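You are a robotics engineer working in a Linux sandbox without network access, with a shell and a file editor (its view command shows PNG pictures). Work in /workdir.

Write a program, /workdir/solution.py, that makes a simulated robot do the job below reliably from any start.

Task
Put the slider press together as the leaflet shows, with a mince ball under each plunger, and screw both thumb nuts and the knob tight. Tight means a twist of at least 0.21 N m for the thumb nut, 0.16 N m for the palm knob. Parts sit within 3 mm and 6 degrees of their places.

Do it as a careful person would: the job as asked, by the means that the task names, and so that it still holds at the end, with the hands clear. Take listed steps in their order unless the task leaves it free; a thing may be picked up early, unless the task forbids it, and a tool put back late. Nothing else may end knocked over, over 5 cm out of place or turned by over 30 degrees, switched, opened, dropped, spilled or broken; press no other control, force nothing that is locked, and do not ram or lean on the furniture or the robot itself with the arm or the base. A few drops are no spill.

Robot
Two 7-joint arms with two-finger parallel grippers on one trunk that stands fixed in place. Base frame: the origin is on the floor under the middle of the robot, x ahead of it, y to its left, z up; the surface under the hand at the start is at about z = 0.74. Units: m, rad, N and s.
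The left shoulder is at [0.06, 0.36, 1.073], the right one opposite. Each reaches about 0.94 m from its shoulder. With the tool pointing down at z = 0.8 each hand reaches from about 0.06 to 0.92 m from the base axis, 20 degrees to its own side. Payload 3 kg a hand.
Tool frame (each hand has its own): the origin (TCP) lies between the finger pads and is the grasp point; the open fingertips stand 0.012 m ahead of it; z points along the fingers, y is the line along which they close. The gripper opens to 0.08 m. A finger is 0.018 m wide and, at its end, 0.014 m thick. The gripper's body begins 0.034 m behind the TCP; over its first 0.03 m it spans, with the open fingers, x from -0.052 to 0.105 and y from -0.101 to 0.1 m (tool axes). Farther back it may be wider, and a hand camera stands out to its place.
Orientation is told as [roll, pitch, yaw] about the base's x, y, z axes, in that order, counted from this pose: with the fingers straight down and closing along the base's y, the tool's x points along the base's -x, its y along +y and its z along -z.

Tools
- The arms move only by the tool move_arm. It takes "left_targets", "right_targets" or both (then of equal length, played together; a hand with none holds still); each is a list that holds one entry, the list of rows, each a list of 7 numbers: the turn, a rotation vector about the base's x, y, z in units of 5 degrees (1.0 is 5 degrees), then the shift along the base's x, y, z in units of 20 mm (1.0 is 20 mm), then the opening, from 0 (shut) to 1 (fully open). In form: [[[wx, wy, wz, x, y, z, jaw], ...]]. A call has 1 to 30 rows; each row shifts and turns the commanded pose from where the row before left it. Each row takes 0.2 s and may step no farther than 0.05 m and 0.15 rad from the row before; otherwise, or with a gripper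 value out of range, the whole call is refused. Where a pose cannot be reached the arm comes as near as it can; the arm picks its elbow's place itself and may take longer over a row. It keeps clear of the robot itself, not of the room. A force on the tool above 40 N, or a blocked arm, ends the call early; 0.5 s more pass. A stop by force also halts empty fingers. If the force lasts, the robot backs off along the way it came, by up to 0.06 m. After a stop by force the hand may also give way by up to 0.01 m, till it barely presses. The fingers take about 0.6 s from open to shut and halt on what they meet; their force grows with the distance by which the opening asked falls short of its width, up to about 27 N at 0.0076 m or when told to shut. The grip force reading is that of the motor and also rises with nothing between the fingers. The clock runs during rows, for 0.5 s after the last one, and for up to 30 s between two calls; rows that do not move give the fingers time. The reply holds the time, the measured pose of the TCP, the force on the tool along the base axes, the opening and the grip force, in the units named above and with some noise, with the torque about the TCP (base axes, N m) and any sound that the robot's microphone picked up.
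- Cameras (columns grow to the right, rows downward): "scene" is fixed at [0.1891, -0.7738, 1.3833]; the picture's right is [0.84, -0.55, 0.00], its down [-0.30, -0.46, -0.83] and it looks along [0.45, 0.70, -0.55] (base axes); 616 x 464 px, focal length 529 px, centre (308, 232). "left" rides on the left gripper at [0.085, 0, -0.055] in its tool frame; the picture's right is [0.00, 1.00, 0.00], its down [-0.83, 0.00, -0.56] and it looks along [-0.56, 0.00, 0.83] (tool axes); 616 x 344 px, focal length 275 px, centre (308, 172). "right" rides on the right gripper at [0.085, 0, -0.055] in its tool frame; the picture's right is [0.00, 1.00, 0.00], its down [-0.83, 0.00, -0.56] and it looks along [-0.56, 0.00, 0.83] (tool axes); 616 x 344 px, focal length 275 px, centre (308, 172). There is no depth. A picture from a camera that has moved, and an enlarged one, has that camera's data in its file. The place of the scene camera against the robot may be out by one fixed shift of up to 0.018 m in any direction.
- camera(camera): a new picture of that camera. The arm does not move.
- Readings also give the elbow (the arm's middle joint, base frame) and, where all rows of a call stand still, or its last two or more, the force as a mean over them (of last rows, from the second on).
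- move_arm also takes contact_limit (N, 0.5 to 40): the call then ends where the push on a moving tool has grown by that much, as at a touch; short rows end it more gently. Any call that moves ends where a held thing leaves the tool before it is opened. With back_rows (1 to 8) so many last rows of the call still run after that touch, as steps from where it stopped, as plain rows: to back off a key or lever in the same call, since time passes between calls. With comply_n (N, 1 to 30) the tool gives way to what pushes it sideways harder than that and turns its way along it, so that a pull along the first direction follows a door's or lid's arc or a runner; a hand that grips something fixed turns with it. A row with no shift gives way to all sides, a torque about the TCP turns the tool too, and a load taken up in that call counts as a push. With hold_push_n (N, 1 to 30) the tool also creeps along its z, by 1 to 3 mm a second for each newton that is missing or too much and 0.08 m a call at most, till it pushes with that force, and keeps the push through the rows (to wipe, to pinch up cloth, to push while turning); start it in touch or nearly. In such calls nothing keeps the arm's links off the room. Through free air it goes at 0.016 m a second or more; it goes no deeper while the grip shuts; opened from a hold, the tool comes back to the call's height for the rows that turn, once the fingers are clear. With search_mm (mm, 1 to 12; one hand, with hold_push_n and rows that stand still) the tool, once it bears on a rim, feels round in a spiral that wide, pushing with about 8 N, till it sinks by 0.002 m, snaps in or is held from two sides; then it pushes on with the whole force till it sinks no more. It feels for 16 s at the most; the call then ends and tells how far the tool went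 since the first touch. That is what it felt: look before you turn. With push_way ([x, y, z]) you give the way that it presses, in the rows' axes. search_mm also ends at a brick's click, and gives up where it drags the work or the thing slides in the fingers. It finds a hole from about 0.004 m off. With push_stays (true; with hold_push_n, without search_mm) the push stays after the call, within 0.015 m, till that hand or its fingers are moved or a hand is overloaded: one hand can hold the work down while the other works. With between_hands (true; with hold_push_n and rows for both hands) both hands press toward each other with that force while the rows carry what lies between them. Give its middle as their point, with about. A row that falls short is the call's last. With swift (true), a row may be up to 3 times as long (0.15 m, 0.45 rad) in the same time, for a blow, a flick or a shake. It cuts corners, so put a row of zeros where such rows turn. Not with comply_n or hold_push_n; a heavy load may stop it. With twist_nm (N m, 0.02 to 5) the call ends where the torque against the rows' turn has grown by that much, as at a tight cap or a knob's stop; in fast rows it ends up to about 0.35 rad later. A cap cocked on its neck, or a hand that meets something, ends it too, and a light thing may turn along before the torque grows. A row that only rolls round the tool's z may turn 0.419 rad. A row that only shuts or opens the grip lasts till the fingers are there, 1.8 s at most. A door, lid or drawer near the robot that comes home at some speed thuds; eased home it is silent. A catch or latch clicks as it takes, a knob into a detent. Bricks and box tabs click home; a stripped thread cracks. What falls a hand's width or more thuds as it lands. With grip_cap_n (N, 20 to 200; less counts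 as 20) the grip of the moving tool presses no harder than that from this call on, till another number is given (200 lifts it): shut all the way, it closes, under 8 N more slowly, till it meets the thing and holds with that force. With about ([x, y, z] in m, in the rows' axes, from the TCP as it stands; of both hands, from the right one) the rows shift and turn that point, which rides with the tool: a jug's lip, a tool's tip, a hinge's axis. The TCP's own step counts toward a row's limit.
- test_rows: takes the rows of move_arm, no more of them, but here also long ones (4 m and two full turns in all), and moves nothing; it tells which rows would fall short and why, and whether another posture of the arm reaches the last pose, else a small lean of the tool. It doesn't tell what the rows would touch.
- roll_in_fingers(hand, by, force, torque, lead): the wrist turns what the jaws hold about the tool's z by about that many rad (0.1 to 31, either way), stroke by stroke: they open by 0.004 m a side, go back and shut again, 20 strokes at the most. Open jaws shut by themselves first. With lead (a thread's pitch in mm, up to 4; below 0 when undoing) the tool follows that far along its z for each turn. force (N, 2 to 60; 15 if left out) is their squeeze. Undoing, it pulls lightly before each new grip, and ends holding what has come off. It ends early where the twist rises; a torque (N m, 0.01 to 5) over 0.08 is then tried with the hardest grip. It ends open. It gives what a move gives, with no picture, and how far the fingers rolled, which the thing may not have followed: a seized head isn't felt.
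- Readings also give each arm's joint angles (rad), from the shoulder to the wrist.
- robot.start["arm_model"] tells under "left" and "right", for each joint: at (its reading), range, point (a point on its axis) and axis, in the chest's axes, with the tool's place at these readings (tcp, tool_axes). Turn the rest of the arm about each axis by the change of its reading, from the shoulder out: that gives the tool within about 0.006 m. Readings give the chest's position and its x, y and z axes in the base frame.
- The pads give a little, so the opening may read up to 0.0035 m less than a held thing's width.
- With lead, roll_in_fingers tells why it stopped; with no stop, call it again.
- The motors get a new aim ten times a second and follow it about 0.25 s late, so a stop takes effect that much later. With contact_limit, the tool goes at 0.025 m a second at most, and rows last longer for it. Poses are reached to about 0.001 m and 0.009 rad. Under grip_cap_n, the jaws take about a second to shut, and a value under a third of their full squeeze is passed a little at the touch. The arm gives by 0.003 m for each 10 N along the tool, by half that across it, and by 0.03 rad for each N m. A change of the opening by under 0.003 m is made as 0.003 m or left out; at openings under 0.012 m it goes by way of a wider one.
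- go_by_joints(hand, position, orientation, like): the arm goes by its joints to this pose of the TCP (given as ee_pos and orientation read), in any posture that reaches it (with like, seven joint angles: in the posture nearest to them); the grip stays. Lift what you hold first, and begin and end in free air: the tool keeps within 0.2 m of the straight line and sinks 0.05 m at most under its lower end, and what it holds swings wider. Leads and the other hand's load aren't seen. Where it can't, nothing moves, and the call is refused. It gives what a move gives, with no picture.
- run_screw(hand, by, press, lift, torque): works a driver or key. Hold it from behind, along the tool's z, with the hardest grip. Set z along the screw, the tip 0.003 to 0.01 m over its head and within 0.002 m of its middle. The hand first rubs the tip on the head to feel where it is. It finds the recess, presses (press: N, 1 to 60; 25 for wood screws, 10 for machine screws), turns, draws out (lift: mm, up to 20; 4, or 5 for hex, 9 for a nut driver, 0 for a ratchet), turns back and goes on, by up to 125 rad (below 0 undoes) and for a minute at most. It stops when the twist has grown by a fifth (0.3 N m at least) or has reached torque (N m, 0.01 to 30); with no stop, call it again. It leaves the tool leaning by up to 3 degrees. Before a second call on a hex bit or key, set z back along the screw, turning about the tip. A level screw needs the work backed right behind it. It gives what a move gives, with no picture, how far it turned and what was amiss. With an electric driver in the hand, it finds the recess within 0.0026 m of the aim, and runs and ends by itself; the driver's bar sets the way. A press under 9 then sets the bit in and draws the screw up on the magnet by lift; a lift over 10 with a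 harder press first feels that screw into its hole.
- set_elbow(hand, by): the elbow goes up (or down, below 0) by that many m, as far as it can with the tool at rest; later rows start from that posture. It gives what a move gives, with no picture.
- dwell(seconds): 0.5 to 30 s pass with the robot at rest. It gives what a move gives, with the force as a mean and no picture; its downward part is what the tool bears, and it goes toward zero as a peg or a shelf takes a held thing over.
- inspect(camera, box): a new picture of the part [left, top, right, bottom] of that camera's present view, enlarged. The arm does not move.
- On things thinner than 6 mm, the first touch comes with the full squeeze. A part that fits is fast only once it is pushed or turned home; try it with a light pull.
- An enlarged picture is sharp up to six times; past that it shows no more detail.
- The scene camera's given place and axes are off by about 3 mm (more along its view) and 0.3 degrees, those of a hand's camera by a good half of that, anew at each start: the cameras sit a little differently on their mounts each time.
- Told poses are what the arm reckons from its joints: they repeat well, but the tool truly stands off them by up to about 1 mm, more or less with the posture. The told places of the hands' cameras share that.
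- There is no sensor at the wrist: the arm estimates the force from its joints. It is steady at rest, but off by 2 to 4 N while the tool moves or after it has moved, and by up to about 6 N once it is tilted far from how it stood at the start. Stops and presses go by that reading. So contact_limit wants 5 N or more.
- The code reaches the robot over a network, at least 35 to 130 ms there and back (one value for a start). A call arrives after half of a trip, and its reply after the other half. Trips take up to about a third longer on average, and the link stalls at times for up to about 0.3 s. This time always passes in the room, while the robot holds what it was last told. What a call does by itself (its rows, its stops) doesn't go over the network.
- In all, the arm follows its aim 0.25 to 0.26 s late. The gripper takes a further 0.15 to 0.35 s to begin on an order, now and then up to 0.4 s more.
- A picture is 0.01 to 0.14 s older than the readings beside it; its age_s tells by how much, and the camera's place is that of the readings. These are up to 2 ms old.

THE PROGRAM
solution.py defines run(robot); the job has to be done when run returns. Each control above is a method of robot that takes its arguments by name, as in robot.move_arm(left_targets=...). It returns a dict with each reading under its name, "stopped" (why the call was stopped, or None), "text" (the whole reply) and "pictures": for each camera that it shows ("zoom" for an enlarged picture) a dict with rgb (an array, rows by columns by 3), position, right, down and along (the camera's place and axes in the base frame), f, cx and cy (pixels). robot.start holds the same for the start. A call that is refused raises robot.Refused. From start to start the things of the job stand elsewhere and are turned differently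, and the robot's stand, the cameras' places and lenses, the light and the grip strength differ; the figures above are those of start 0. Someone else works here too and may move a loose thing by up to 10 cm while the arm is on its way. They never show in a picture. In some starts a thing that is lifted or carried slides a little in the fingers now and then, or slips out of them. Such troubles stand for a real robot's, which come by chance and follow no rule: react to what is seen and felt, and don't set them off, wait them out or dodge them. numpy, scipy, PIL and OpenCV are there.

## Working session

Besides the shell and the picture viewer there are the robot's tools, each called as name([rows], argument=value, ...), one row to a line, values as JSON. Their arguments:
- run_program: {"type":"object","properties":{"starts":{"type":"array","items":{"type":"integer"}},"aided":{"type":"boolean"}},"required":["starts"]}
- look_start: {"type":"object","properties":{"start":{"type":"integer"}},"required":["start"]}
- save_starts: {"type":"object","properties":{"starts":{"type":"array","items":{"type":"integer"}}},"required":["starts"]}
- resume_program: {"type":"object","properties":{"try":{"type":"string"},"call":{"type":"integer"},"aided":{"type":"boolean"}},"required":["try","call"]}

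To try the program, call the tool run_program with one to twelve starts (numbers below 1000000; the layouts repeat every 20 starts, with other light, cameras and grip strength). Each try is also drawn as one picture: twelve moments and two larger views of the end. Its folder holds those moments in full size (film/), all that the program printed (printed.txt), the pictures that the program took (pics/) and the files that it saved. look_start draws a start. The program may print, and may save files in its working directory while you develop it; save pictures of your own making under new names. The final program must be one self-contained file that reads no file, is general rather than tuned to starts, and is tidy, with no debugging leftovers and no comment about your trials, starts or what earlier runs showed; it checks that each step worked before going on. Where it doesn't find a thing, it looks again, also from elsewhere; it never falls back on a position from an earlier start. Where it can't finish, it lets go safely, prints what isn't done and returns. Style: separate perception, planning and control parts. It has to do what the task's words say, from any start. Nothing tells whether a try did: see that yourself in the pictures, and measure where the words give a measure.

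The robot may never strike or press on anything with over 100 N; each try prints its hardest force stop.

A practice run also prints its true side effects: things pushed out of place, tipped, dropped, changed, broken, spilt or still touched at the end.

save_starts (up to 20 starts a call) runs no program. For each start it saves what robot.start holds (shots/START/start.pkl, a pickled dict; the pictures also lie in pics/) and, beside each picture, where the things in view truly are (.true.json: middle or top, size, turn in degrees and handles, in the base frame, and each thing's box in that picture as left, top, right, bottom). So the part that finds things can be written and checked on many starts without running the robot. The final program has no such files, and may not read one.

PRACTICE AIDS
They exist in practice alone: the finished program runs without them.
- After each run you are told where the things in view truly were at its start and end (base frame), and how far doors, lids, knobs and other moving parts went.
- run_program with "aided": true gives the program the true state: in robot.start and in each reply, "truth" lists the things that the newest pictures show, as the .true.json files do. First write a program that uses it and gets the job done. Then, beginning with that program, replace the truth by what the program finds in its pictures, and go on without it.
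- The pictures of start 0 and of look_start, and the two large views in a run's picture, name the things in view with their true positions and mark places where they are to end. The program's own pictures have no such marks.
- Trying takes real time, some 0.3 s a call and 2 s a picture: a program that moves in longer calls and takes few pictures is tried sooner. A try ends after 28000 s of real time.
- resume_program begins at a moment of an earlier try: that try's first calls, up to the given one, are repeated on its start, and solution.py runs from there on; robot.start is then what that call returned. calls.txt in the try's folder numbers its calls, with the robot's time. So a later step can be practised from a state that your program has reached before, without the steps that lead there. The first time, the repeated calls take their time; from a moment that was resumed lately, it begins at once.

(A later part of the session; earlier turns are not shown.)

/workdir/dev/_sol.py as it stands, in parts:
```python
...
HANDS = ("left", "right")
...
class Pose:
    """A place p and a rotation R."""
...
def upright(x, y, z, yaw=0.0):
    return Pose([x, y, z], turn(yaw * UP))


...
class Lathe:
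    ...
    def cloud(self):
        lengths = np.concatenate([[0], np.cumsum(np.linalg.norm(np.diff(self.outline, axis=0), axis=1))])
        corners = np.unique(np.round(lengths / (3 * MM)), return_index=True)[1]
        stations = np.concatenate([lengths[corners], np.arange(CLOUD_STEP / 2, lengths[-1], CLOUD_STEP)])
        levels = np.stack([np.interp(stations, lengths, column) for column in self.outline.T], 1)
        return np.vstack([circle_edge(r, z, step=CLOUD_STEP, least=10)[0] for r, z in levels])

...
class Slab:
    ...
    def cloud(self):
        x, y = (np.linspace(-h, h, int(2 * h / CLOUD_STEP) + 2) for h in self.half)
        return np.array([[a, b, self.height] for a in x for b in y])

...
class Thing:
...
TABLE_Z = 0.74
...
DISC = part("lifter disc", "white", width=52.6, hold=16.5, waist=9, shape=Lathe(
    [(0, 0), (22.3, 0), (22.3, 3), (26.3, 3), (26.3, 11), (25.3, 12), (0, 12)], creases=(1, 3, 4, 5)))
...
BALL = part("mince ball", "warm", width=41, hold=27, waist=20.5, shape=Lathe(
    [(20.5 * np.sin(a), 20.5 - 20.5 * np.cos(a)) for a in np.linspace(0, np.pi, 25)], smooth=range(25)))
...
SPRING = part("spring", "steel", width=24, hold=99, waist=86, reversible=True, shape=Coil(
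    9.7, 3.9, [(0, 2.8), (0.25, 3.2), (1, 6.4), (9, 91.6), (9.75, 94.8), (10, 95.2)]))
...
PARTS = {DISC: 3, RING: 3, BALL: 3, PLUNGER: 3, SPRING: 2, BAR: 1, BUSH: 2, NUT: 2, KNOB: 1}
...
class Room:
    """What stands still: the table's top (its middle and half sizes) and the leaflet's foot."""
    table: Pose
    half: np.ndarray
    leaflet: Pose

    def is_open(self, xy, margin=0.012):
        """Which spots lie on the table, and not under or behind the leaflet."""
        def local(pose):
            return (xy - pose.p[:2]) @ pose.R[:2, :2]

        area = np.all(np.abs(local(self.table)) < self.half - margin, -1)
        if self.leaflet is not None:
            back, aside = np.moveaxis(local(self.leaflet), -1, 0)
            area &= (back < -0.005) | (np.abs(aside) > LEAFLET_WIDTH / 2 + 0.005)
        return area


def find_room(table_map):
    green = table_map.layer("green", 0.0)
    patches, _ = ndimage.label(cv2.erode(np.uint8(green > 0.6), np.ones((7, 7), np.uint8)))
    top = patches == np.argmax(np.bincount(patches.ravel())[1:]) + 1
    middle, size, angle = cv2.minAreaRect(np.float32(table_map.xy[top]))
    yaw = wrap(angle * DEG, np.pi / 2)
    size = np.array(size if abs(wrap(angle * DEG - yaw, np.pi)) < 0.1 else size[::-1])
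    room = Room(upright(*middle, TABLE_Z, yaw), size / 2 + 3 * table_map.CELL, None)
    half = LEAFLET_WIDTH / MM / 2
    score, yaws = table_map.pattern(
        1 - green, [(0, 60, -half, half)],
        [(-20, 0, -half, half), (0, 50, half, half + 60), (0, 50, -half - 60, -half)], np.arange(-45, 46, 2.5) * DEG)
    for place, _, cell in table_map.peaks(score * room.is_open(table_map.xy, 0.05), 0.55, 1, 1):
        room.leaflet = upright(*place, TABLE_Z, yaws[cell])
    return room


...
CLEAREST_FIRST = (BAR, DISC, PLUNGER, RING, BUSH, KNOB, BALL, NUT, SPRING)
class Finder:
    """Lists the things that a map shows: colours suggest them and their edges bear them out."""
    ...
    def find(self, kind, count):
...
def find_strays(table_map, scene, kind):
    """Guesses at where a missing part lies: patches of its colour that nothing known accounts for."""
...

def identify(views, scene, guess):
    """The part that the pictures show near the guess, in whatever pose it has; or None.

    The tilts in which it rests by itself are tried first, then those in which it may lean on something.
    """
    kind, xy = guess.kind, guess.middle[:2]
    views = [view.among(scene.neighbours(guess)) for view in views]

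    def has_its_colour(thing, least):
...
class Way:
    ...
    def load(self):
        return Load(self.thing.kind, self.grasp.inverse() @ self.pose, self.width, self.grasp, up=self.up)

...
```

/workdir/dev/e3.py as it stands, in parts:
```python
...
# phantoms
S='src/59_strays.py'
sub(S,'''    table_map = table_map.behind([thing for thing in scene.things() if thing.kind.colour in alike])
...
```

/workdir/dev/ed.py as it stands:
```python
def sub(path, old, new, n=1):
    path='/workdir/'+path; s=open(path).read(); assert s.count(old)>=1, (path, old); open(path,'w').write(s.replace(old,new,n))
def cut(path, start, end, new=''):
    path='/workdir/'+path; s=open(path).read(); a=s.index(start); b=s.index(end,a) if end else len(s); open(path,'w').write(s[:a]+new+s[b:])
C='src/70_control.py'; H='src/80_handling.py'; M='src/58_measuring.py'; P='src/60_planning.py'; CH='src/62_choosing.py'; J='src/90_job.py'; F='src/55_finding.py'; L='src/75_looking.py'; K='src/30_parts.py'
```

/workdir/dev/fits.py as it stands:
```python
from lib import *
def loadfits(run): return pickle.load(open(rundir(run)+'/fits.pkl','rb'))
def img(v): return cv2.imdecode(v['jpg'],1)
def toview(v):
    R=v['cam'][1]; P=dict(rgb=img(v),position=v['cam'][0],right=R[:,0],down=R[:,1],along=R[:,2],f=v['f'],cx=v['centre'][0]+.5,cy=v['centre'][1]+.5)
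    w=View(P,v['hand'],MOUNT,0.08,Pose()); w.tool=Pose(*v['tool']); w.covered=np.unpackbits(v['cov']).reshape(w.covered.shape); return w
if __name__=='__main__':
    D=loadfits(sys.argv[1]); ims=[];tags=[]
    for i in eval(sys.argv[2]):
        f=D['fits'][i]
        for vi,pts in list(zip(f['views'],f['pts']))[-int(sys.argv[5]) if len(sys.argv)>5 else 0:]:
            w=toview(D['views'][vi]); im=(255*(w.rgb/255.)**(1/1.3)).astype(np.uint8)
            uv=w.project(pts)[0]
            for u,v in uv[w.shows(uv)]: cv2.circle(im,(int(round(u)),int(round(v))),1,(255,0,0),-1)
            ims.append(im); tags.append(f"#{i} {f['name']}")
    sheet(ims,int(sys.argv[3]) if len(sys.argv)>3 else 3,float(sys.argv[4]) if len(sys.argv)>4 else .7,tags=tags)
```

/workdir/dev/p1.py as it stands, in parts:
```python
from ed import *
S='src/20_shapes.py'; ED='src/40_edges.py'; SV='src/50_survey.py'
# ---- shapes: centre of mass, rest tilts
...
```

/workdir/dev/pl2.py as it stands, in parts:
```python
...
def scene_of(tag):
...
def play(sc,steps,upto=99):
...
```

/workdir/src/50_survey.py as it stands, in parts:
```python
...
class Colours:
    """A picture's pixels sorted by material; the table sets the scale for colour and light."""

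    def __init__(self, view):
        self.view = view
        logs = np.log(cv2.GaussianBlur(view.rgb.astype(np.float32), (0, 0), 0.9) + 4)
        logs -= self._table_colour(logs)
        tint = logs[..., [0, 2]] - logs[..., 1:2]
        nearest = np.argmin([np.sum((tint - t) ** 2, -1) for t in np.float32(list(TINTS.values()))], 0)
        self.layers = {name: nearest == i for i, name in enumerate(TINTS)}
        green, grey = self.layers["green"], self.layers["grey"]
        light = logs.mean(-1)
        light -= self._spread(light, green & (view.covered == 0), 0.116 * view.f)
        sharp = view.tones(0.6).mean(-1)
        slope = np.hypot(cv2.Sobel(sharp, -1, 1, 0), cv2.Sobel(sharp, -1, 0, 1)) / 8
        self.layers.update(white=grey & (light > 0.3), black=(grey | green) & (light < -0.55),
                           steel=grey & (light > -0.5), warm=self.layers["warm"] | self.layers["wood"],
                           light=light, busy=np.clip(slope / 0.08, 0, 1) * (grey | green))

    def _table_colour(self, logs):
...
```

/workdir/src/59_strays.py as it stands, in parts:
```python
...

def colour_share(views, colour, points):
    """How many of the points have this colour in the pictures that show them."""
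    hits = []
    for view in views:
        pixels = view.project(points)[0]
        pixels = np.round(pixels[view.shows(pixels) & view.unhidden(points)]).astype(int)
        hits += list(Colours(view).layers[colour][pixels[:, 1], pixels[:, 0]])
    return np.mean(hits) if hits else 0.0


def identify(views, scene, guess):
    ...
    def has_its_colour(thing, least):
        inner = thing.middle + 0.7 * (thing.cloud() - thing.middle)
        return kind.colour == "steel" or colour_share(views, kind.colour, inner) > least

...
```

```bash
cd /workdir; cat src/70_control.py
```

```text
# ======================================================================================
# Control: one arm, its fingers and its camera
# ======================================================================================

class Mishap(Exception):
    """A step went otherwise than planned; the job takes stock and goes on."""


class Link:
    """The robot, with its newest readings."""
    MOST_ROWS = 30

    def __init__(self, robot):
        self.robot, self.readings = robot, robot.start

    def call(self, name, **arguments):
        try:
            reply = getattr(self.robot, name)(**arguments)
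        except self.robot.Refused as refusal:
            raise Mishap(f"{name} was refused: {refusal}") from refusal
        if any(f"{hand}_ee_pos" in reply for hand in HANDS):
            self.readings = {**self.readings, **reply}
        return reply

    def play(self, rows_by_hand, **options):
        """Runs equally long lists of rows; returns why they were stopped, or None."""
        for first in range(0, max(map(len, rows_by_hand.values())), self.MOST_ROWS):
            targets = {f"{hand}_targets": [rows[first:first + self.MOST_ROWS]] for hand, rows in rows_by_hand.items()}
            stopped = self.call("move_arm", **targets, **options).get("stopped")
            if stopped:
                return stopped
        return None


class Arm:
    """Poses of the tool are those that its camera tells, since parts are measured by that camera.

    The joints' reckoning differs from that by an offset that changes slowly with the posture.
    """

    def __init__(self, link, hand):
        start = link.robot.start
        self.link, self.hand, self.reach = link, hand, Reach(hand)
        self.linkage = Linkage(start["arm_model"][hand], Pose(start["chest position"], np.transpose(start["chest axes"])))
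        self.jaw, self.load = 1.0, None
        self.offset, self.correction, self.calibrated = Pose(), Pose(), False
        self.aim = self.reckoned
        picture = start["pictures"][hand]
        self.mount = self.reckoned.inverse() @ camera_pose(picture)
        if np.linalg.norm(self.mount.p - CAMERA_PLACE) < 5 * MM:
            self.mount.p = CAMERA_PLACE
        self.focal, self.size = picture["f"], np.array(picture["rgb"].shape[1::-1])

    def reading(self, name):
        return self.link.readings[f"{self.hand}_{name}"]

    @property
    def reckoned(self):
        axes = Rotation.from_euler("xyz", self.reading("orientation")).as_matrix()
        return Pose(self.reading("ee_pos"), axes @ TOOL_DOWN)

    @property
    def tool(self):
        return self.reckoned @ self.offset

    @property
    def gap(self):
        return self.reading("finger_gap")

    @property
    def angles(self):
        return np.array(self.reading("joint angles"))

    def holds_load(self):
        return abs(self.gap - self.load.gap) < 5 * MM and self.reading("grasp_force") > 1.5

    def poses_through(self, corners, step, pauses=False):
        """The commanded pose, and those that lead on from it through the tool's poses."""
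        poses = [self.aim]
        for corner in corners:
            corner = corner @ self.offset.inverse()
            if len(poses) == 1 or distance(poses[-1], corner) > 0.1 * MM:
                pause = poses[-1:] if pauses and len(poses) > 1 else []
                poses += pause + between(self.reach, poses[-1], corner, step)
        return poses

    def rows_through(self, corners, step):
        """move_arm's rows through the tool's poses, and where they end."""
        poses = self.poses_through(corners, step, pauses=True)
        rows = [[*(rotvec_of(b.R @ a.R.T) / (5 * DEG)).tolist(), *((b.p - a.p) / 0.02).tolist(), self.jaw]
                for a, b in zip(poses, poses[1:])]
        return rows, poses[-1]

    def arrived(self, end, stopped):
        """Notes the commanded pose after a call; tells whether the arm got there."""
        there = not stopped and distance(self.reckoned, end) < 12 * MM
        self.aim = end if there else self.reckoned
        return there

    def run(self, corners, step, **options):
        rows, end = self.rows_through(corners, step)
        return self.arrived(end, self.link.play({self.hand: rows}, **options))

    def move(self, *corners, step=0.036):
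        if not self.run(corners, step):
            raise Mishap(f"the {self.hand} arm did not get where it was sent")

    def feel_down(self, z, step=0.005):
        """Lowers the tool slowly to this height or till it touches; returns how far above it is."""
        self.run([(self.aim @ self.offset).raised(z - self.tool.p[2])], step, contact_limit=6)
        return self.tool.p[2] - z

    def line_up(self, pose, drop=0.002, arm_length=0.0, tries=4):
        """Comes onto the upright line through the pose more exactly than one move does.

        Each try makes up for half of the last one's miss, and goes a little lower to keep the
        joints moving. A miss in yaw counts as the way of a point arm_length out.
        """
        self.move(pose.raised((tries + 2) * drop), pose.raised(tries * drop), step=0.015)
        for _ in range(tries):
            aside, turned = (pose.p - self.tool.p)[:2], wrap(tool_yaw(pose) - tool_yaw(self.tool))
            if np.hypot(np.linalg.norm(aside), arm_length * turned) < 0.5 * MM:
                break
            step = np.array([*aside / 2, -drop, 0, 0, turned / 2 * (arm_length > 0)])
            self.move((self.aim @ self.offset).twisted(step), step=0.015)

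    def twist_down(self, z, axis_point):
        """Turns the tool to and fro under a light push that gives way sideways, till it is down at
        this height or sinks no more; returns how far above it is.
        """
        rows = [[0, 0, 1.5 * way, 0, 0, 0, self.jaw] for way in [1] * 3 + [-1] * 6 + [1] * 3]
        for _ in range(4):
            before = self.tool
            self.link.play({self.hand: rows}, hold_push_n=4, comply_n=1, push_way=[0, 0, -1],
                           about=[*(axis_point - before.p)[:2].tolist(), 0])
            self.aim = self.reckoned
            if self.tool.p[2] < z + 1 * MM or self.tool.p[2] > before.p[2] - 0.3 * MM:
                break
        return self.tool.p[2] - z

    def take_posture(self, angles, pose):
        """Goes by the joints to the pose, as they reckon it, in about this posture; tells whether it could."""
        orientation = Rotation.from_matrix(pose.R @ TOOL_DOWN).as_euler("xyz")
        try:
            self.link.call("go_by_joints", hand=self.hand, position=pose.p.tolist(),
                           orientation=orientation.tolist(), like=list(map(float, angles)))
        except Mishap:
            return False
        self.aim = self.reckoned
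        return True

    def swing_elbow_for(self, corners, where=None):
        """Swings the elbow beforehand, here or in that pose, if it would stray on the way through the corners."""
        if self.linkage.room_along(self.angles, self.poses_through(corners, 0.04)) < 0:
            if where:
                self.run([where], 0.036)
            aim = self.aim
            for posture in self.linkage.swing_for(self.angles, self.poses_through(corners, 0.04)):
                if not self.take_posture(posture, aim):
                    break

    def untangle(self):
        """Takes the hand straight up, and from there to rest in the arm's first posture."""
        self.run([self.tool.at_height(self.reach.rest.p[2])], 0.02)
        if not self.take_posture(self.linkage.zero, self.reach.rest):
            raise Mishap(f"the {self.hand} arm cannot get to rest")

    def travel(self, corners, then=(), opening=None):
        """Follows a route, if that and the poses that are to come after it are in reach."""
        whole = [*corners, *then]
        self.swing_elbow_for(whole, where=corners[0])
        test = self.link.call("test_rows", **{f"{self.hand}_targets": [self.rows_through(whole, 0.15)[0]]})
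        if "every row is in reach" not in test["text"] or self.linkage.strays(self.angles, self.poses_through(whole, 0.04)):
            self.reach.failed.append(corners[-1])
            raise Mishap(f"the {self.hand} arm cannot follow its way")
        if opening:
            self.want_opening(opening)
        self.move(*corners)

    def want_opening(self, opening):
        """The fingers go to this opening during the next move."""
        self.jaw = min(opening / FULL_OPENING, 1.0)

    def set_fingers(self, opening, rows=1, **options):
        self.want_opening(opening)
        self.arrived(self.aim, self.link.play({self.hand: [[0.0] * 6 + [self.jaw]] * rows}, **options))

    def shut_fingers(self, gently=False):
        """Grips with the full force, or with the least that the gripper keeps to."""
        self.set_fingers(0.0, rows=4 if gently else 1, grip_cap_n=20 if gently else 200)

    def turn_back(self, over):
        """Takes the open fingers to the point, with half a turn clockwise before them that is clear of the wrist's stops."""
        back = self.reach.side * ((60 if self.reach.side > 0 else -120) * DEG - self.reach.twist(self.tool))
        self.move(Pose(over, tool_axes(tool_yaw(self.tool) + back)), step=0.04)

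    def roll(self, over, thread):
        """Screws the part at the point in by half a turn; tells whether it met resistance before that."""
        self.turn_back(over)
        reply = self.link.call("roll_in_fingers", hand=self.hand, by=np.pi, force=15, torque=0.08, lead=thread.pitch / MM)
        self.aim = self.reckoned
        self.want_opening(self.gap)
        if self.gap < 0.02 or np.linalg.norm(self.tool.p - over) > 8 * MM:
            raise Mishap("the fingers lost what they were turning")
        return bool(reply.get("stopped"))

    def nip_up(self, over, thread):
        """Tells whether the part at the point resists a turn; if so, it is turned on till the fingers slip."""
        opening, stroke = self.gap, {self.hand: [[0, 0, -1, 0, 0, 0, 0]] * 8}
        self.turn_back(over)
        self.set_fingers(0.0, rows=4, grip_cap_n=thread.squeeze)
        if self.gap < 0.02:
            raise Mishap("the fingers lost what they were turning")
        resists = "torque" in str(self.link.play(stroke, twist_nm=0.25))
        if resists:
            self.link.play(stroke)
        self.aim = self.reckoned
        self.set_fingers(opening)
        return resists

    def _view(self, picture):
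        view = View(picture, self.hand, self.mount, self.gap, self.correction)
        self.offset = self.reckoned.inverse() @ view.tool
        return view

    def glance(self):
        return self._view(self.link.call("camera", camera=self.hand)["pictures"][self.hand])

    def close_up(self, points, margin=0.006):
        """An enlarged picture that takes in the points."""
        local = (self.tool @ self.mount).local(points)
        depths = np.maximum(local[:, 2:], 0.02)
        pixels = np.clip(self.size / 2 + self.focal * local[:, :2] / depths, 0, self.size)
        extent = np.ptp(pixels, axis=0) + 2 * self.focal * margin / depths.mean()
        box = self.size * np.clip(np.max(extent / self.size), 1 / 6, 1)
        corner = np.clip((pixels.min(0) + pixels.max(0) - box) / 2, 0, self.size - box)
        if box[0] > 0.9 * self.size[0]:
            return self.glance()
        reply = self.link.call("inspect", camera=self.hand, box=[int(v) for v in (*corner, *(corner + box))])
        return self._view(reply["pictures"]["zoom"])


def move_both(arms, poses):
    """Moves both arms at once, each straight to its pose."""
    for arm, pose in zip(arms, poses):
        arm.swing_elbow_for([pose])
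    ways = [arm.rows_through([pose], 0.04) for arm, pose in zip(arms, poses)]
    count = max(len(rows) for rows, _ in ways)
    stopped = arms[0].link.play({arm.hand: rows + [[0.0] * 6 + [arm.jaw]] * (count - len(rows))
                                 for arm, (rows, _) in zip(arms, ways)})
    for arm, (_, end) in zip(arms, ways):
        arm.arrived(end, stopped)
    if stopped:
        raise Mishap(f"the arms were stopped: {stopped}")
```

```bash
cd /workdir/dev; python - <<'E'
from ed import *
S='src/50_survey.py'; ST='src/59_strays.py'
sub(S,'''    """A picture's pixels sorted by material; the table sets the scale for colour and light."""

    def __init__(self, view):
''','''    """A picture's pixels sorted by material; the table sets the scale for colour and light.

    For a picture that shows too little of the table, its colour to this camera is given.
    """

    def __init__(self, view, table_colour=None):
''')
sub(S,'''        logs -= self._table_colour(logs)
''','''        self.table_colour = self._table_colour(logs) if table_colour is None else table_colour
        logs -= self.table_colour
''')
sub(F,'''    """What stands still: the table's top (its middle and half sizes) and the leaflet's foot."""
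    table: Pose
    half: np.ndarray
    leaflet: Pose
''','''    """What stands still: the table's top (its middle, half sizes and colour to each camera) and the leaflet's foot."""
    table: Pose
    half: np.ndarray
    colours: dict
    leaflet: Pose = None
''')
sub(F,'''    room = Room(upright(*middle, TABLE_Z, yaw), size / 2 + 3 * table_map.CELL, None)
''','''    colours = {hand: np.median([seen.table_colour for seen in table_map.colours if seen.view.hand == hand], 0)
               for hand in HANDS}
    room = Room(upright(*middle, TABLE_Z, yaw), size / 2 + 3 * table_map.CELL, colours)
''')
sub(ST,'''def colour_share(views, colour, points):''','''def colour_share(views, room, colour, points):''')
sub(ST,'''Colours(view).layers''','''Colours(view, room.colours[view.hand]).layers''')
sub(ST,'''colour_share(views, kind.colour, inner)''','''colour_share(views, scene.room, kind.colour, inner)''')
E
rm -f /tmp/scene_*.pkl
cat > id2.py <<'E'
from fits import *
K={k.name:k for k in PARTS}
class R: pass
for d in sorted(glob.glob('/workdir/runs/039_start*')+glob.glob('/workdir/runs/04[02]_start*')):
    if not os.path.exists(d+'/fits.pkl'): continue
    D=pickle.load(open(d+'/fits.pkl','rb'))
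    if not D.get('studies'): continue
    cs=[Colours(toview(v)) for v in D['surveys'][0]['views']]
    room=R(); room.colours={h:np.median([c.table_colour for c in cs if c.view.hand==h],0) for h in HANDS}
    old=R(); old.colours={h:None for h in HANDS}
    out=[]
    for s in D['studies']:
        k=K[s['kind']]
        if k.colour=='steel' or not s['views']: continue
        t=Thing(k,Pose(*(s['out'] or s['guess']))); inner=t.middle+0.7*(t.cloud()-t.middle)
        vs=[toview(v) for v in s['views']]
        a,b=[float(colour_share(vs,r,k.colour,inner)) for r in (old,room)]
        if s['out'] or max(a,b)>0.4: out.append('%d%s%s %.0f>%.0f'%(s['call'],k.name.split()[-1][:3],'+' if s['out'] else '-',100*a,100*b))
    print(d[-10:],'; '.join(out))
E
python id2.py | cut -c1-900; grep -n "HANDS *=" ../src/*.py
```

```text
39_start60 
39_start61 772kno+ 98>98
39_start67 
39_start68 120dis+ 100>100; 739bus+ 80>77; 803bus+ 86>85; 829bus+ 89>88; 854bus+ 66>65
39_start70 655nut+ 100>100
39_start72 
39_start73 137dis+ 100>100; 444plu+ 99>100
39_start77 116dis+ 100>100; 182dis+ 100>100; 253dis+ 100>100; 373dis+ 100>100; 486dis+ 100>100; 527dis+ 100>100; 571dis+ 100>100; 612dis+ 68>70; 670dis+ 100>100; 750dis+ 99>99; 860dis+ 100>100; 952dis+ 100>100; 1044dis+ 100>100; 1134dis+ 100>100; 1233dis+ 99>99; 1296dis+ 100>100; 1366dis+ 100>100; 1465dis+ 100>100
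40_start64 556bus- 69>69; 574bus+ 72>72; 620bus+ 63>62; 706bus+ 81>79
40_start74 518bus+ 85>85; 729kno+ 99>98
40_start75 
40_start76 101dis+ 100>100; 114bal- 95>95; 183dis+ 100>100; 271plu+ 97>99; 478bal- 66>66; 487bal- 74>72; 499bal- 68>67; 545bal- 72>70; 554bal+ 69>67; 590bal- 74>72; 599bal+ 67>65; 639bal- 68>68; 648bal- 74>73; 662bal- 70>70; 709bal- 73>70; 723bal- 69>70; 772bal- 73>71; 781bal+ 67>65; 823bal- 97>97; 832bal+ 77>74; 870bal- 76>72; 879bal+ 67>64
40_start79 77dis+ 100>100; 166dis+ 100>100; 464plu+ 100>100; 668bus- 64>64; 678bus+ 70>70; 894nut+ 89>88; 933nut- 56>56; 953nut+ 3>3
40_start88 658nut+ 100>100
40_start91 
40_start97 747kno+ 99>97
42_start81 126dis+ 100>100; 797kno+ 99>99
42_start84 837bus+ 85>84
42_start86 111dis+ 100>100
42_start89 668kno+ 99>99
42_start90 350plu+ 94>100; 658nut+ 97>98
42_start96 89dis- 28>83; 125bal+ 98>98; 139dis- 67>100; 263dis- 46>83; 295dis- 33>100; 410dis- 29>90; 447dis- 59>100; 567dis- 29>86; 604bal+ 99>98; 613dis- 51>100; 727dis- 47>83; 779dis- 33>100; 901dis- 29>90; 934dis- 67>100; 1052dis- 46>85; 1093bal+ 98>99; 1102dis- 36>100; 1215dis- 54>83; 1270dis- 67>100
42_start99 
../src/10_head.py:19:HANDS = ("left", "right")
```

```bash
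cd /workdir/dev; cat > mem.py <<'E'
from pl2 import *
import resource
def rss(t): print(t, resource.getrusage(resource.RUSAGE_SELF).ru_maxrss//1024,'MB',flush=True)
D=loadfits('42:84'); S=D['surveys'][0]; st=D['studies']; fits=D['fits']; V=D['views']; rss('loaded')
views=[toview(v) for v in S['views']]
F=Finder(views); rss('finder')
for k in CLEAREST_FIRST: F.find(k,PARTS[k])
rss('find')
sc,steps=scene_of('42:84:0'); rss('scene')
for k in (DISC,SPRING,BALL): find_strays(F.map,sc,k)
rss('strays')
for s in st[:2]:
    identify([toview(v) for v in s['views']],sc,Thing(K[s['kind']],Pose(*s['guess'])))
rss('identify')
print(play(sc,steps)); rss('play')
E
python mem.py 2>&1 | cut -c1-400; free -m
```

```text
loaded 103 MB
finder 356 MB
find 378 MB
scene 506 MB
strays 506 MB
identify 506 MB
disL disL disR(2,3.6)^30 [RESCUE bar l lean0 [ 0.52 -0.13]t0->[0.59 0.13]t0/0] rinL rinL rinR balR balR balR pluL pluL pluR sprR sprR^15 barL busL busR nutR nutR knoR t19/3.0
play 506 MB
               total        used        free      shared  buff/cache   available
Mem:            3984         385        3353          13         491        3599
Swap:              0           0           0
```

```bash
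cd /workdir; for s in 84 89 81 82; do echo == $s; grep -n -B4 -E "MISHAP.*(cannot follow|in the way|beside the press)" runs/042_start$s/trace.txt | cut -c1-330 | head -24; done
```

```text
== 84
167-[292 448]     moved [2.  0.  3.3]
168-[292 448]     SLID [-45.    0.1  31.9] tilt58.2
169-[295 451]     move l [769.9  89.9  76.9] F [ 0.  -0.1  4.4] Tz-0.30 gap0.0 gf26 stopped in row 2 (left hand): TOUCH
170-[295 451]     feel short22.7 drift [ 1.8 -0.5  5.6]
171:[295 451] MISHAP something is in the way of the mould ring
--
242-[429 668]     feel short-0.9 drift [  0.2  -0.6 -15.9]
243-[430 670]     move r [ 643.7 -218.4   97.9] F [-0.6  0.2  1.4] Tz-0.18 gap45.7 gf0 
244-[432 671]     SEATED ball 
245-[434 678]     TEST left hand would fall short: row 7 (row 7: the arm is stretched; short by 0.006 m and 0.0 rad; no clear posture reaches the last pose from here; it does with the tool turned by [0.052, -0.524, 0.0] rad about the base axes)
246:[434 678] MISHAP the left arm cannot follow its way
--
254-[463 729]     lineup 3 [0.2 0.9 1.1] [-0.1 -0.1  0. ] yaw-48
255-[464 731]     move l [ 632.6 -136.1   82.8] F [-1.2 -0.1  1.8] Tz-0.02 gap0.0 gf27 stopped in row 7 (left hand): TOUCH
256-[464 731]     feel short2.9 drift [ -0.4  -0.2 -17.2]
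257-[467 734]     TEST left hand would fall short: row 3 (row 3: the arm is stretched; short by 0.005 m and 0.0 rad; no clear posture reaches the last pose from here; it does with the tool turned by [-0.017, -0.524, 0.0] rad about the base axes)
258:[467 734] MISHAP the left arm cannot follow its way
--
264-[495 785]     lineup 2 [-0.   0.1  2.4] [-0.3  0.  -0.3] yaw-33
265-[496 788]     move l [ 632.6 -137.5   82.2] F [-1.   1.1  4. ] Tz-0.06 gap0.0 gf26 
266-[496 788]     feel short2.8 drift [  0.9  -0.6 -18.6]
267-[499 791]     TEST left hand would fall short: row 3 (row 3: the arm is stretched; short by 0.006 m and 0.0 rad; no clear posture reaches the last pose from here; it does with the tool turned by [0.105, -0.506, 0.0] rad about the base axes)
268:[499 791] MISHAP the left arm cannot follow its way
== 89
426-[649 1482]     move r [ 288.5 -277.5   56.9] F [-2.2  1.1  0.1] Tz0.04 gap42.0 gf42 
427-[649 1482] PUTDOWN knob (array([ 330., -210.]), 0)
428-[650 1486]     SWING 0 q [ 0.  -0.7  0.   2.5  0.3  1.8 -2.6] room-0.224
429-[651 1486]     STRAYS [0.04, -0.74, 0.03, 2.52, 0.3, 1.81, -2.55] [([288.0, -278.0, 1147.0], 150), ([291.0, -273.0, 1147.0], 134), ([296.0, -266.0, 1147.0], 111), ([300.0, -258.0, 1147.0], 88), ([305.0, -251.0, 1147.0], 64), ([309.0, -244.0, 1147.0], 41), ([314.0, -237.0, 1147.0], 18), ([318.0, -230.0, 1147.0], -6), ([323.0,
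430:[651 1486] MISHAP the right arm cannot follow its way
== 81
492-[772 1561]     SWING 2 q [ 0.1 -0.7 -0.   2.5  0.1  1.8 -2.9] room-0.216
493-[773 1562]     go_b r [ 297.9 -317.1  382.2] F [-2.2 -1.8 -2.9] Tz0.12 gap42.2 gf32 
494-[774 1563]     go_b r [ 297.7 -317.1  382.2] F [-1.9 -1.3 -3.2] Tz0.16 gap42.2 gf32 
495-[775 1563]     STRAYS [0.5, -0.7, -0.34, 2.51, -0.01, 1.79, -2.71] [([298.0, -317.0, 1122.0], 172), ([304.0, -317.0, 1122.0], 156), ([313.0, -316.0, 1122.0], 132), ([322.0, -316.0, 1122.0], 108), ([331.0, -315.0, 1122.0], 84), ([340.0, -315.0, 1122.0], 60), ([349.0, -314.0, 1122.0], 36), ([357.0, -313.0, 1122.0], 12), ([366.
496:[775 1563] MISHAP the right arm cannot follow its way
== 82
259-[417 700] TAKE bar right [ 386.9 -182.1  740. ] yaw91 lean0 tilt0
260-[420 706]     fit#86 part bar sup0.90 n329 d [-0.5 -0.4  0.9] rot [0. 0. 0.]
261-[422 710]     move r [ 384.  -180.    26.1] F [-0.4  1.   0.9] Tz-0.35 gap42.3 gf0 stopped in row 6 (right hand): TOUCH
262-[422 710]     feel short12.4 drift [  0.4   0.4 -20.7]
263:[422 710] MISHAP the hand met something beside the press bar
--
341-[572 956]     feel short-0.4 drift [-0.2  0.  -4.4]
342-[573 958]     move l [ 527.  -267.8  130.5] F [ 0.2 -1.2  2.5] Tz0.02 gap36.0 gf27 
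343-[574 959]     move l [ 527.  -267.8  130.5] F [ 0.4 -1.3  2.4] Tz-0.01 gap49.8 gf0 
344-[575 959]     TEST left hand would fall short: row 5 (row 5: joint 4 at its end (1 is at the shoulder); short by 0.034 m and 0.0 rad; another posture of the arm reaches the last pose)
345:[575 959] MISHAP the left arm cannot follow its way
```

```bash
cd /workdir; sed -n 1,215p src/60_planning.py
```

```text
# ======================================================================================
# Planning: how a hand can stand, and the way from pose to pose
# ======================================================================================

TOOL_DOWN = np.diag([-1.0, 1.0, -1.0])
FULL_OPENING = 0.08
AMPLE_ROOM = 0.015
MOST_LEAN = 62 * DEG


def tool_axes(yaw, lean=0.0):
    """Fingers down, turned by yaw; a lean above 0 lifts the camera's side of the hand."""
    return turn(yaw * UP) @ turn([0, lean, 0]) @ TOOL_DOWN


def tool_yaw(tool):
    return np.arctan2(-tool.R[0, 1], tool.R[1, 1])


def lean_of(tool):
    return np.pi - tool.tilt


def hand_boxes(gap):
    """The hand as boxes (low corner, high corner) in the tool's frame."""
    g = gap / 2 / MM
    fingers = [[(-9, g, -8), (9, g + 14, 12)], [(-10, g, -17), (10, g + 21, -8)], [(-11, g, -36), (11, g + 27, -17)]]
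    fingers += [[(a[0], -b[1], a[2]), (b[0], -a[1], b[2])] for a, b in fingers]
    return MM * np.array(fingers + [[(-31, -102, -105), (31, 102, -34)], [(-52, -18, -82), (-28, 18, -43)],
                                    [(28, -8, -80), (80, 8, -48)], [(69, -24, -85), (113, 24, -45)],
                                    [(-32, -32, -165), (32, 90, -108)]])


def hand_corners(gap):
    return np.vstack([box_corners(box) for box in hand_boxes(gap)])


def outside_boxes(points, boxes):
    """How far each point lies outside each box, along each axis."""
    return np.maximum(boxes[:, 0] - points[:, None], points[:, None] - boxes[:, 1])


def outside_wrist(points):
    """The same for the round link behind the hand."""
    beside = np.hypot(points[:, 0], points[:, 1]) - 0.045
    return np.stack([beside, np.minimum(beside, 0), np.abs(points[:, 2] + 0.1365) - 0.0285], 1)[:, None]


def least_distance(outside):
    """Below 0 where a point lies inside."""
    return float(np.min(np.linalg.norm(np.maximum(outside, 0), axis=2) + np.minimum(outside.max(2), 0), initial=1.0))


class Reach:
    """What an arm's lengths, its last joint and the other arm at rest allow."""
    WRIST_BACK, WRIST_ASIDE, LONGEST, SHORTEST = 0.2104, 0.088, 0.712, 0.22
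    RESTS = {1: np.array([0.42, 0.38, 1.10]), -1: np.array([0.38, -0.50, 1.10])}

    def __init__(self, hand):
        self.hand, self.side = hand, 1 if hand == "left" else -1
        self.shoulder = np.array([0.06, 0.36 * self.side, 1.073])
        self.rest = Pose(self.RESTS[self.side], tool_axes(0))
        self.failed = []

    def wrist(self, tool):
        back = tool.p - self.WRIST_BACK * tool.axis
        way = self.shoulder - back
        return back + self.WRIST_ASIDE * unit(way - tool.axis * (way @ tool.axis))

    def bearing(self, point):
        return np.arctan2(*(point - self.shoulder)[1::-1])

    def twist(self, tool):
        """The tool's yaw from the arm's own plane, counted up towards the nearer joint stop."""
        return wrap(self.side * (tool_yaw(tool) - self.bearing(tool.p)) + 45 * DEG) - 45 * DEG

    def slack(self, tool):
        """Above 0 where the pose is in reach, in m of the arm's stretch."""
        stretch = np.linalg.norm(self.wrist(tool) - self.shoulder)
        twist = self.twist(tool)
        apart = np.linalg.norm((tool.p - self.RESTS[-self.side])[:2]) - 0.27
        return min(self.LONGEST - stretch, stretch - self.SHORTEST, 100 * DEG - twist, twist + 192 * DEG, apart)

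    def within(self, tool):
        """The pose, drawn towards the arm's rest as far as it must be to lie well in reach."""
        way = self.rest.at_height(tool.p[2]).p - tool.p
        return next((tool.shifted(share * way) for share in np.arange(0, 1, 0.04)
                     if self.slack(tool.shifted(share * way)) > 0.01), tool)

    def has_failed_near(self, tool):
        return any(distance(tool, pose.at_height(tool.p[2])) < 0.05 for pose in self.failed)


class Linkage:
    """An arm's joints. To follow the tool it turns them as little as it can, so its elbow wanders."""

    def __init__(self, model, chest):
        self.zero, self.limits = np.array(model["at"]), np.transpose(model["range"])
        self.points, self.axes = chest.apply(model["point"]), unit(model["axis"]) @ chest.R.T
        self.tool = chest @ Pose(model["tcp"], Rotation.from_matrix(np.transpose(model["tool_axes"])).as_matrix())

    def stand(self, angles):
        """The tool's pose, the joints' places, and how each joint moves the tool."""
        motion, points, axes = Pose(), [], []
        for point, axis, R in zip(self.points, self.axes, turn((angles - self.zero)[:, None] * self.axes)):
            points.append(motion.apply(point))
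            axes.append(motion.R @ axis)
            motion = motion @ Pose(point - R @ point, R)
        tool = motion @ self.tool
        return tool, np.array(points), np.hstack([np.cross(axes, tool.p - points), axes]).T

    def follow(self, angles, goal):
        for _ in range(2):
            tool, _, slopes = self.stand(angles)
            miss = np.concatenate([goal.p - tool.p, rotvec_of(goal.R @ tool.R.T)])
            angles = angles + slopes.T @ np.linalg.solve(slopes @ slopes.T + 1e-4 * np.eye(6), miss)
        return angles

    def room(self, angles, sway=0.1):
        """Below 0 where the elbow swings out towards the wall or sways too far, or the arm gets twisted."""
        shoulder, elbow, wrist = self.stand(angles)[1][[0, 3, 4]]
        outwards = np.sign(shoulder[1]) * (np.array([elbow, wrist]) - shoulder)[:, 1]
        aside = abs((elbow - shoulder) @ unit(np.cross(UP, wrist - shoulder)))
        play = min(1.15 - abs(angles[2]), np.min(np.minimum(angles - self.limits[0], self.limits[1] - angles)[::2]) - 0.1)
        return min(max(0.06, outwards[1]) - outwards[0], sway - aside, 0.1 * play, 0.03)

    def room_along(self, angles, poses, sway=0.1):
        return min(self.room(posture, sway) for posture in list(accumulate(poses, self.follow, initial=angles))[1:])

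    def strays(self, angles, poses):
        """Whether the elbow would get so far out of its place that the way must not be taken."""
        return self.room_along(angles, poses, np.inf) < min(-0.045, self.room(angles, np.inf) - 0.005)

    def swing_for(self, angles, poses):
        """Postures to go through with the tool at rest, so that the elbow then keeps its place."""
        best, best_room = [], self.room_along(angles, poses)
        tool, _, slopes = self.stand(angles)
        free = np.linalg.svd(slopes)[2][-1]
        for way in (free, -free) if best_room < 0 else ():
            postures = [angles]
            while len(postures) < 12 and self.room(postures[-1]) >= min(0, self.room(angles)):
                free = np.linalg.svd(self.stand(postures[-1])[2])[2][-1]
                way = free * np.sign(free @ way)
                postures.append(self.follow(postures[-1] + 0.25 * way, tool))
                room = self.room_along(postures[-1], poses)
                if room > best_room + 0.003:
                    best, best_room = postures[1:], room
        return best


class Obstacles:
    """Everything that a hand and its load have to keep clear of; hands cannot get under the bar."""

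    def __init__(self, scene):
        self.room = scene.room
        clouds = [thing.cloud() for thing in scene.things()]
        clouds += [thing.cloud()[::3] - depth * UP for thing in scene.fitted() if thing.kind is BAR
                   for depth in np.arange(0.012, BAR_FOOT, 0.012)]
        self.points = np.vstack(clouds)

    def near(self, point, radius):
        return self.points[np.sum((self.points[:, :2] - point[:2]) ** 2, 1) < radius ** 2]

    def hand_clearance(self, reach, tool, gap, ahead=1.0):
        """The least room round the hand; room ahead of it counts so many times over."""
        local = tool.local(self.near(tool.p, 0.25))
        local = local[(local[:, 2] < 0.05) & (np.abs(local[:, :2]).max(1) < 0.15)]
        x, y, z = self.room.table.local(tool.apply(hand_corners(gap))).T
        walls = min(self.room.half[0] - x.max(), self.room.half[1] - y.max(), self.room.half[1] + y.min()) + 0.02
        outside = np.hstack([outside_boxes(local, hand_boxes(gap)), outside_wrist(local)]) * [1, 1, ahead]
        return min(least_distance(outside), walls, ahead * z.min(), self._forearm_clearance(reach, tool))

    def _forearm_clearance(self, reach, tool):
        wrist = reach.wrist(tool)
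        spine = np.vstack([tool.p - reach.WRIST_BACK * tool.axis, np.linspace(wrist, reach.shoulder + 0.2 * UP, 8)[:4]])
        high = self.points[self.points[:, 2] > spine[:, 2].min() - 0.12]
        wall = self.room.half[1] - self.room.table.local(wrist)[1]
        return np.linalg.norm(high[:, None] - spine, axis=2).min(initial=wall) - 0.07

    def load_clearance(self, thing):
        cloud = thing.kind.body.cloud
        local = thing.pose.local(self.near(thing.pose.p, np.abs(cloud).max() + 0.06))
        return least_distance(outside_boxes(local, np.array([[np.minimum(cloud.min(0), 0), cloud.max(0)]])))


def best_stance(reach, obstacles, tools, gap):
    """Of the tool's poses, the one with the most room round it and the easiest for the arm.

    Returns the pose and its merit, or None and 0 where none will do.
    """
    easy = []
    for tool in tools:
        slack = min(reach.slack(tool.raised(rise)) for rise in (0, 0.05, 0.1))
        if slack > 0 and lean_of(tool) < MOST_LEAN and not reach.has_failed_near(tool):
            strain = 0.1 * abs(reach.twist(tool)) + 0.4 * lean_of(tool) + 0.3 * max(0, 1 - slack / 0.03)
            easy.append((max(1 - strain, 0.1), tool))
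    best, best_merit = None, 0.0
    for ease, tool in sorted(easy, key=lambda entry: -entry[0]):
        if ease * AMPLE_ROOM <= best_merit:
            break
        merit = ease * min(obstacles.hand_clearance(reach, tool, gap, ahead=4), AMPLE_ROOM)
        if merit > best_merit:
            best, best_merit = tool, merit
    return best, best_merit


def between(reach, a, b, step):
    """Poses from a to b, the wrist turning the way that its joint allows."""
    sweep = reach.side * (reach.twist(b) - reach.twist(a)) + wrap(reach.bearing(b.p) - reach.bearing(a.p))
    tilt = rotvec_of(turn(-sweep * UP) @ b.R @ a.R.T)
    angle = abs(sweep) + np.linalg.norm(tilt)
    count = int(max(np.linalg.norm(b.p - a.p) / step, angle / (3.5 * step))) + 1
    return [Pose(a.p + s * (b.p - a.p), turn(s * sweep * UP) @ turn(s * tilt) @ a.R)
```

```bash
cd /workdir; sed -n 150,172p runs/042_start84/trace.txt | cut -c1-200; echo; sed -n 243,290p runs/042_start84/trace.txt | cut -c1-170 | grep -v fit#; cat runs/042_start*/printed.txt | sort | uniq -c | sort -rn | head -30
```

```text
[276 414]     fit#44 part ring sup0.75 n475 d [-0.1 -0.3 -0.5] rot [-0.  -0.2  0. ]
[276 414]     SEATED ring 
[276 414] TAKE ring left [756.3  83.2 770.7] yaw55 lean20 tilt91
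[280 423]     fit#45 part ring sup0.79 n479 d [-0.4  0.2  1.9] rot [0.1 0.6 0.2]
[282 428]     move l [725.7  36.5  33.5] F [-1.3 -0.3  0.7] Tz-0.22 gap74.0 gf0 
[282 428]     feel short0.8 drift [ -0.1   0.2 -48.3]
[283 428]     fit#46 part ring sup0.75 n669 d [ 0.1 -0.  -0.1] rot [-0.   0.1 -0. ]
[285 430]     lineup 2 [0.4 0.6 1.2] [0.3 0.2 0.1] yaw55
[286 432]     move l [725.2  37.3  33.5] F [-0.5 -1.   2.5] Tz-0.09 gap59.0 gf34 
[287 432]     fit#47 held ring sup0.50 n127 d [0.2 0.8 0.3] rot [ 0.  0. -0.]
[287 432]     fit#48 found ring sup0.90 n116 d [4.8 0.5 5.9] rot [ 0.   9.2 -0. ]
[287 432]     moved [4.8 0.5 5.9]
[287 432]     fit#49 held ring sup0.93 n112 d [0.1 0.  0.1] rot [-0.  0.  0.]
[288 434]     move l [726.1  38.4  54.2] F [-0.5 -0.2  0.4] Tz-0.07 gap59.0 gf34 
[288 434] PUTDOWN ring (array([770.,  90.]), np.int64(0))
[292 448]     fit#50 held ring sup0.89 n115 d [0.5 0.  0.8] rot [ 0. -0.  0.]
[292 448]     fit#51 found ring sup0.88 n116 d [2.  0.  3.3] rot [0.  3.1 0. ]
[292 448]     moved [2.  0.  3.3]
[292 448]     SLID [-45.    0.1  31.9] tilt58.2
[295 451]     move l [769.9  89.9  76.9] F [ 0.  -0.1  4.4] Tz-0.30 gap0.0 gf26 stopped in row 2 (left hand): TOUCH
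[295 451]     feel short22.7 drift [ 1.8 -0.5  5.6]
[295 451] MISHAP something is in the way of the mould ring
[296 453]     move l [769.9  90.1  76.8] F [-0.5 -0.1  1.1] Tz-0.17 gap7.9 gf0 

[430 670]     move r [ 643.7 -218.4   97.9] F [-0.6  0.2  1.4] Tz-0.18 gap45.7 gf0 
[432 671]     SEATED ball 
[434 678]     TEST left hand would fall short: row 7 (row 7: the arm is stretched; short by 0.006 m and 0.0 rad; no clear posture reaches the last pose from here; it does
[434 678] MISHAP the left arm cannot follow its way
[443 690]     SWING 2 q [-0.5 -0.6  0.4  2.5  0.3  1.4  0.2] room0.030
[444 693]     go_b l [398.3 340.3 350.9] F [-2.1 -0.2  0.5] Tz0.05 gap79.9 gf0 
[445 694]     go_b l [398.2 340.4 351.2] F [-2.  -0.5  0.5] Tz0.03 gap79.9 gf0 
[455 709] SURVEY base [ 636.6 -138.9  739.9] -85.0 missing {} [] guesses []
[458 721]     ballOff [-4.8  2.1  0. ] y-0.138 []
[463 729]     lineup 3 [0.2 0.9 1.1] [-0.1 -0.1  0. ] yaw-48
[464 731]     move l [ 632.6 -136.1   82.8] F [-1.2 -0.1  1.8] Tz-0.02 gap0.0 gf27 stopped in row 7 (left hand): TOUCH
[464 731]     feel short2.9 drift [ -0.4  -0.2 -17.2]
[467 734]     TEST left hand would fall short: row 3 (row 3: the arm is stretched; short by 0.005 m and 0.0 rad; no clear posture reaches the last pose from here; it does
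[467 734] MISHAP the left arm cannot follow its way
[468 737]     move l [ 642.  -140.2  116.4] F [-1.5 -0.1 -0.2] Tz0.08 gap7.9 gf0 
[488 765] SURVEY base [ 636.2 -138.4  739.7] -85.1 missing {} [] guesses []
[491 779]     ballOff [-6.   1.2  0. ] y-0.138 []
[495 785]     lineup 2 [-0.   0.1  2.4] [-0.3  0.  -0.3] yaw-33
[496 788]     move l [ 632.6 -137.5   82.2] F [-1.   1.1  4. ] Tz-0.06 gap0.0 gf26 
[496 788]     feel short2.8 drift [  0.9  -0.6 -18.6]
[499 791]     TEST left hand would fall short: row 3 (row 3: the arm is stretched; short by 0.006 m and 0.0 rad; no clear posture reaches the last pose from here; it does
[499 791] MISHAP the left arm cannot follow its way
[500 793]     move l [ 647.6 -140.8  120.7] F [-0.7  0.6 -0.6] Tz0.05 gap7.9 gf0 
[520 823] SURVEY base [ 636.1 -138.6  739.6] -85.1 missing {} [] guesses []
[523 836]     ballOff [-5. -0.  0.] y-0.138 []
[528 845]     lineup 3 [-0.5  1.1  2.6] [-0.1  0.4  0.4] yaw-55
[529 847]     move l [ 632.  -137.5   82.8] F [-1.9  0.4  0.5] Tz-0.20 gap0.0 gf26 stopped in row 8 (left hand): TOUCH
[529 847]     feel short4.1 drift [  0.1   0.1 -17.5]
[534 853]     ballOff [ 1.7 -0.6  0. ] y-0.137 []
[539 860]     lineup 3 [-0.1  0.9  0.3] [-0.  -0.1 -0.3] yaw-55
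[540 862]     move l [ 639.4 -138.5   82.5] F [-1.8  0.3  3.1] Tz0.12 gap0.0 gf27 
[540 862]     feel short1.7 drift [  0.2  -0.7 -17.6]
[545 867]     ballOff [-2.9  0.9  0. ] y-0.137 []
[549 874]     lineup 2 [-0.   0.2  1.2] [ 0.1 -0.3 -0.2] yaw-55
[550 877]     move l [ 634.3 -138.1   82.2] F [-1.7 -0.2  2.4] Tz0.22 gap0.0 gf27 
[550 877]     feel short2.4 drift [ -0.2  -0.7 -17.8]
[552 880] TAKE plunger left [680.4 275.  740. ] yaw-7 lean0 tilt0
      8 The press is put together.
      8 Looking again: the lifter disc does not go into its place.
      4 Looking again: the left arm cannot follow its way.
      3 Looking again: the left arm did not get where it was sent.
      2 Looking again: the right arm cannot follow its way.
      1 Not fitted: 3 x lifter disc, 3 x mould ring, 3 x mince ball, 3 x plunger, 2 x spring, 1 x press bar, 2 x guide bush, 2 x thumb nut, 1 x palm knob
      1 Looking again: the spring is not where it was.
      1 Looking again: the right arm did not get where it was sent.
      1 Looking again: the press bar is not where it was.
      1 Looking again: the plunger is not where it was.
      1 Looking again: the lifter disc slipped out of the fingers.
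      1 Looking again: the lifter disc is not where it was.
      1 Looking again: the hand met something beside the press bar.
      1 Looking again: something is in the way of the mould ring.
```

```bash
cd /workdir; sed -n 215,296p src/60_planning.py; sed -n 1,30p src/10_head.py
```

```text
    return [Pose(a.p + s * (b.p - a.p), turn(s * sweep * UP) @ turn(s * tilt) @ a.R)
            for s in np.arange(1, count + 1) / count]


def route(reach, obstacles, start, goal, gap, load=None):
    """Corners of a way up, across and down: the lowest that keeps clear, else the clearest.

    A load stays just above the table for as long as the way is clear there.
    """

    def room_at(tool):
        room = min(obstacles.hand_clearance(reach, tool, gap), 0.012 + 3 * reach.slack(tool))
        return min(room, obstacles.load_clearance(load.carried(tool))) if load else room

    def room_along(corners):
        room = 1.0
        for a, b in zip(corners[1:-2], corners[2:-1]):
            for tool in between(reach, a, b, 0.02):
                room = min(room, room_at(tool))
                if room < best_room:
                    return room
        return room

    low = []
    if load and lean_of(start) + lean_of(goal) < 40 * DEG and goal.p[2] > start.p[2] + 0.04:
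        level = between(reach, start.raised(0.01), goal.at_height(start.p[2] + 0.01), 0.01)
        clear = list(takewhile(lambda tool: min(room_at(tool), room_at(tool.raised(0.03))) > 0.015, level))
        if len(clear) > 4:
            low, start = [start.raised(0.01), clear[-1]], clear[-1]
    heights = np.arange(min(start.p[2], goal.p[2], TABLE_Z + 0.3), TABLE_Z + 0.44, 0.025)
    halfway = between(reach, start, goal, 0.02)
    halfway = halfway[len(halfway) // 2]
    best, best_room = None, -np.inf
    for height, aside in sorted(((h, a) for h in heights for a in (0, -0.08, -0.16, 0.08)),
                                key=lambda way: way[0] + 1.5 * abs(way[1])):
        across = [start] + [halfway.shifted([aside, 0, 0])] * (aside != 0) + [goal]
        corners = [start] + [pose.at_height(max(pose.p[2], height)) for pose in across] + [goal]
        room = room_along(corners)
        if room > best_room + 1e-3:
            best, best_room = corners, room
        if best_room > 0.012:
            break
    return low + best[1:]


def aimed_at(mount, point, length, axes):
    """The tool's pose with these axes at which its camera looks at the point from that far."""
    return Pose(point - axes @ (mount.p + length * mount.axis), axes)


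def viewpoints(scene, reach, mount, thing):
    """Up to three poses of the tool from which its camera sees the thing from different sides.

    Returns them in the order of the wrist's turn, and how good they are.
    """
    obstacles, options, chosen, total = Obstacles(scene), [], [], 0.0
    points = thing.cloud()[::max(1, len(thing.kind.body.cloud) // 40)]
    least = max(0.19, 1.1 * np.ptp(thing.kind.body.cloud, axis=0).max())
    for lean, yaw in product(np.array([0, 22, -20, 40]) * DEG, np.arange(-180, 180, 30) * DEG):
        if len(options) >= 4 and not 0 <= lean < 30 * DEG:
            break
        for length in least + np.array([0, 0.05, 0.1]):
            tool = aimed_at(mount, thing.middle, length, tool_axes(yaw, lean))
            if (reach.slack(tool) > 0.005 and not reach.has_failed_near(tool)
                    and obstacles.hand_clearance(reach, tool, FULL_OPENING) > 0.015):
                seen = 1 - np.mean(hidden_by(scene.neighbours(thing), points, tool.apply(mount.p)))
                options.append((2 * seen - 3 * length - 0.1 * abs(reach.twist(tool)), tool))
                break

    def merit(option):
        sight = (option[1] @ mount).axis
        return option[0] + min([np.linalg.norm(sight - (other @ mount).axis) for other in chosen] + [0.7])

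    while options and len(chosen) < 3:
        best = options.pop(int(np.argmax([merit(option) for option in options])))
        total += merit(best)
        chosen.append(best[1])
    return sorted(chosen, key=reach.twist), total


def either_side(tool, by):
    return [tool.shifted(side * by * tool.R[:, 1]) for side in (1, -1)]
"""Puts the slider press together as its leaflet shows.

The file has five parts: the models of the parts and of the hand, perception, planning,
control, and the job's steps. Units are m, rad, N and s unless a name or a note says otherwise.
"""
import copy
from dataclasses import dataclass, replace
from functools import cached_property, reduce
from itertools import accumulate, chain, permutations, product, takewhile

import cv2
import numpy as np
from scipy import ndimage
from scipy.spatial.transform import Rotation

MM = 0.001
DEG = np.pi / 180
UP = np.array([0.0, 0.0, 1.0])
HANDS = ("left", "right")


# ======================================================================================
# Geometry
# ======================================================================================

def unit(v):
    v = np.asarray(v, float)
    return v / np.maximum(np.linalg.norm(v, axis=-1, keepdims=True), 1e-12)
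```

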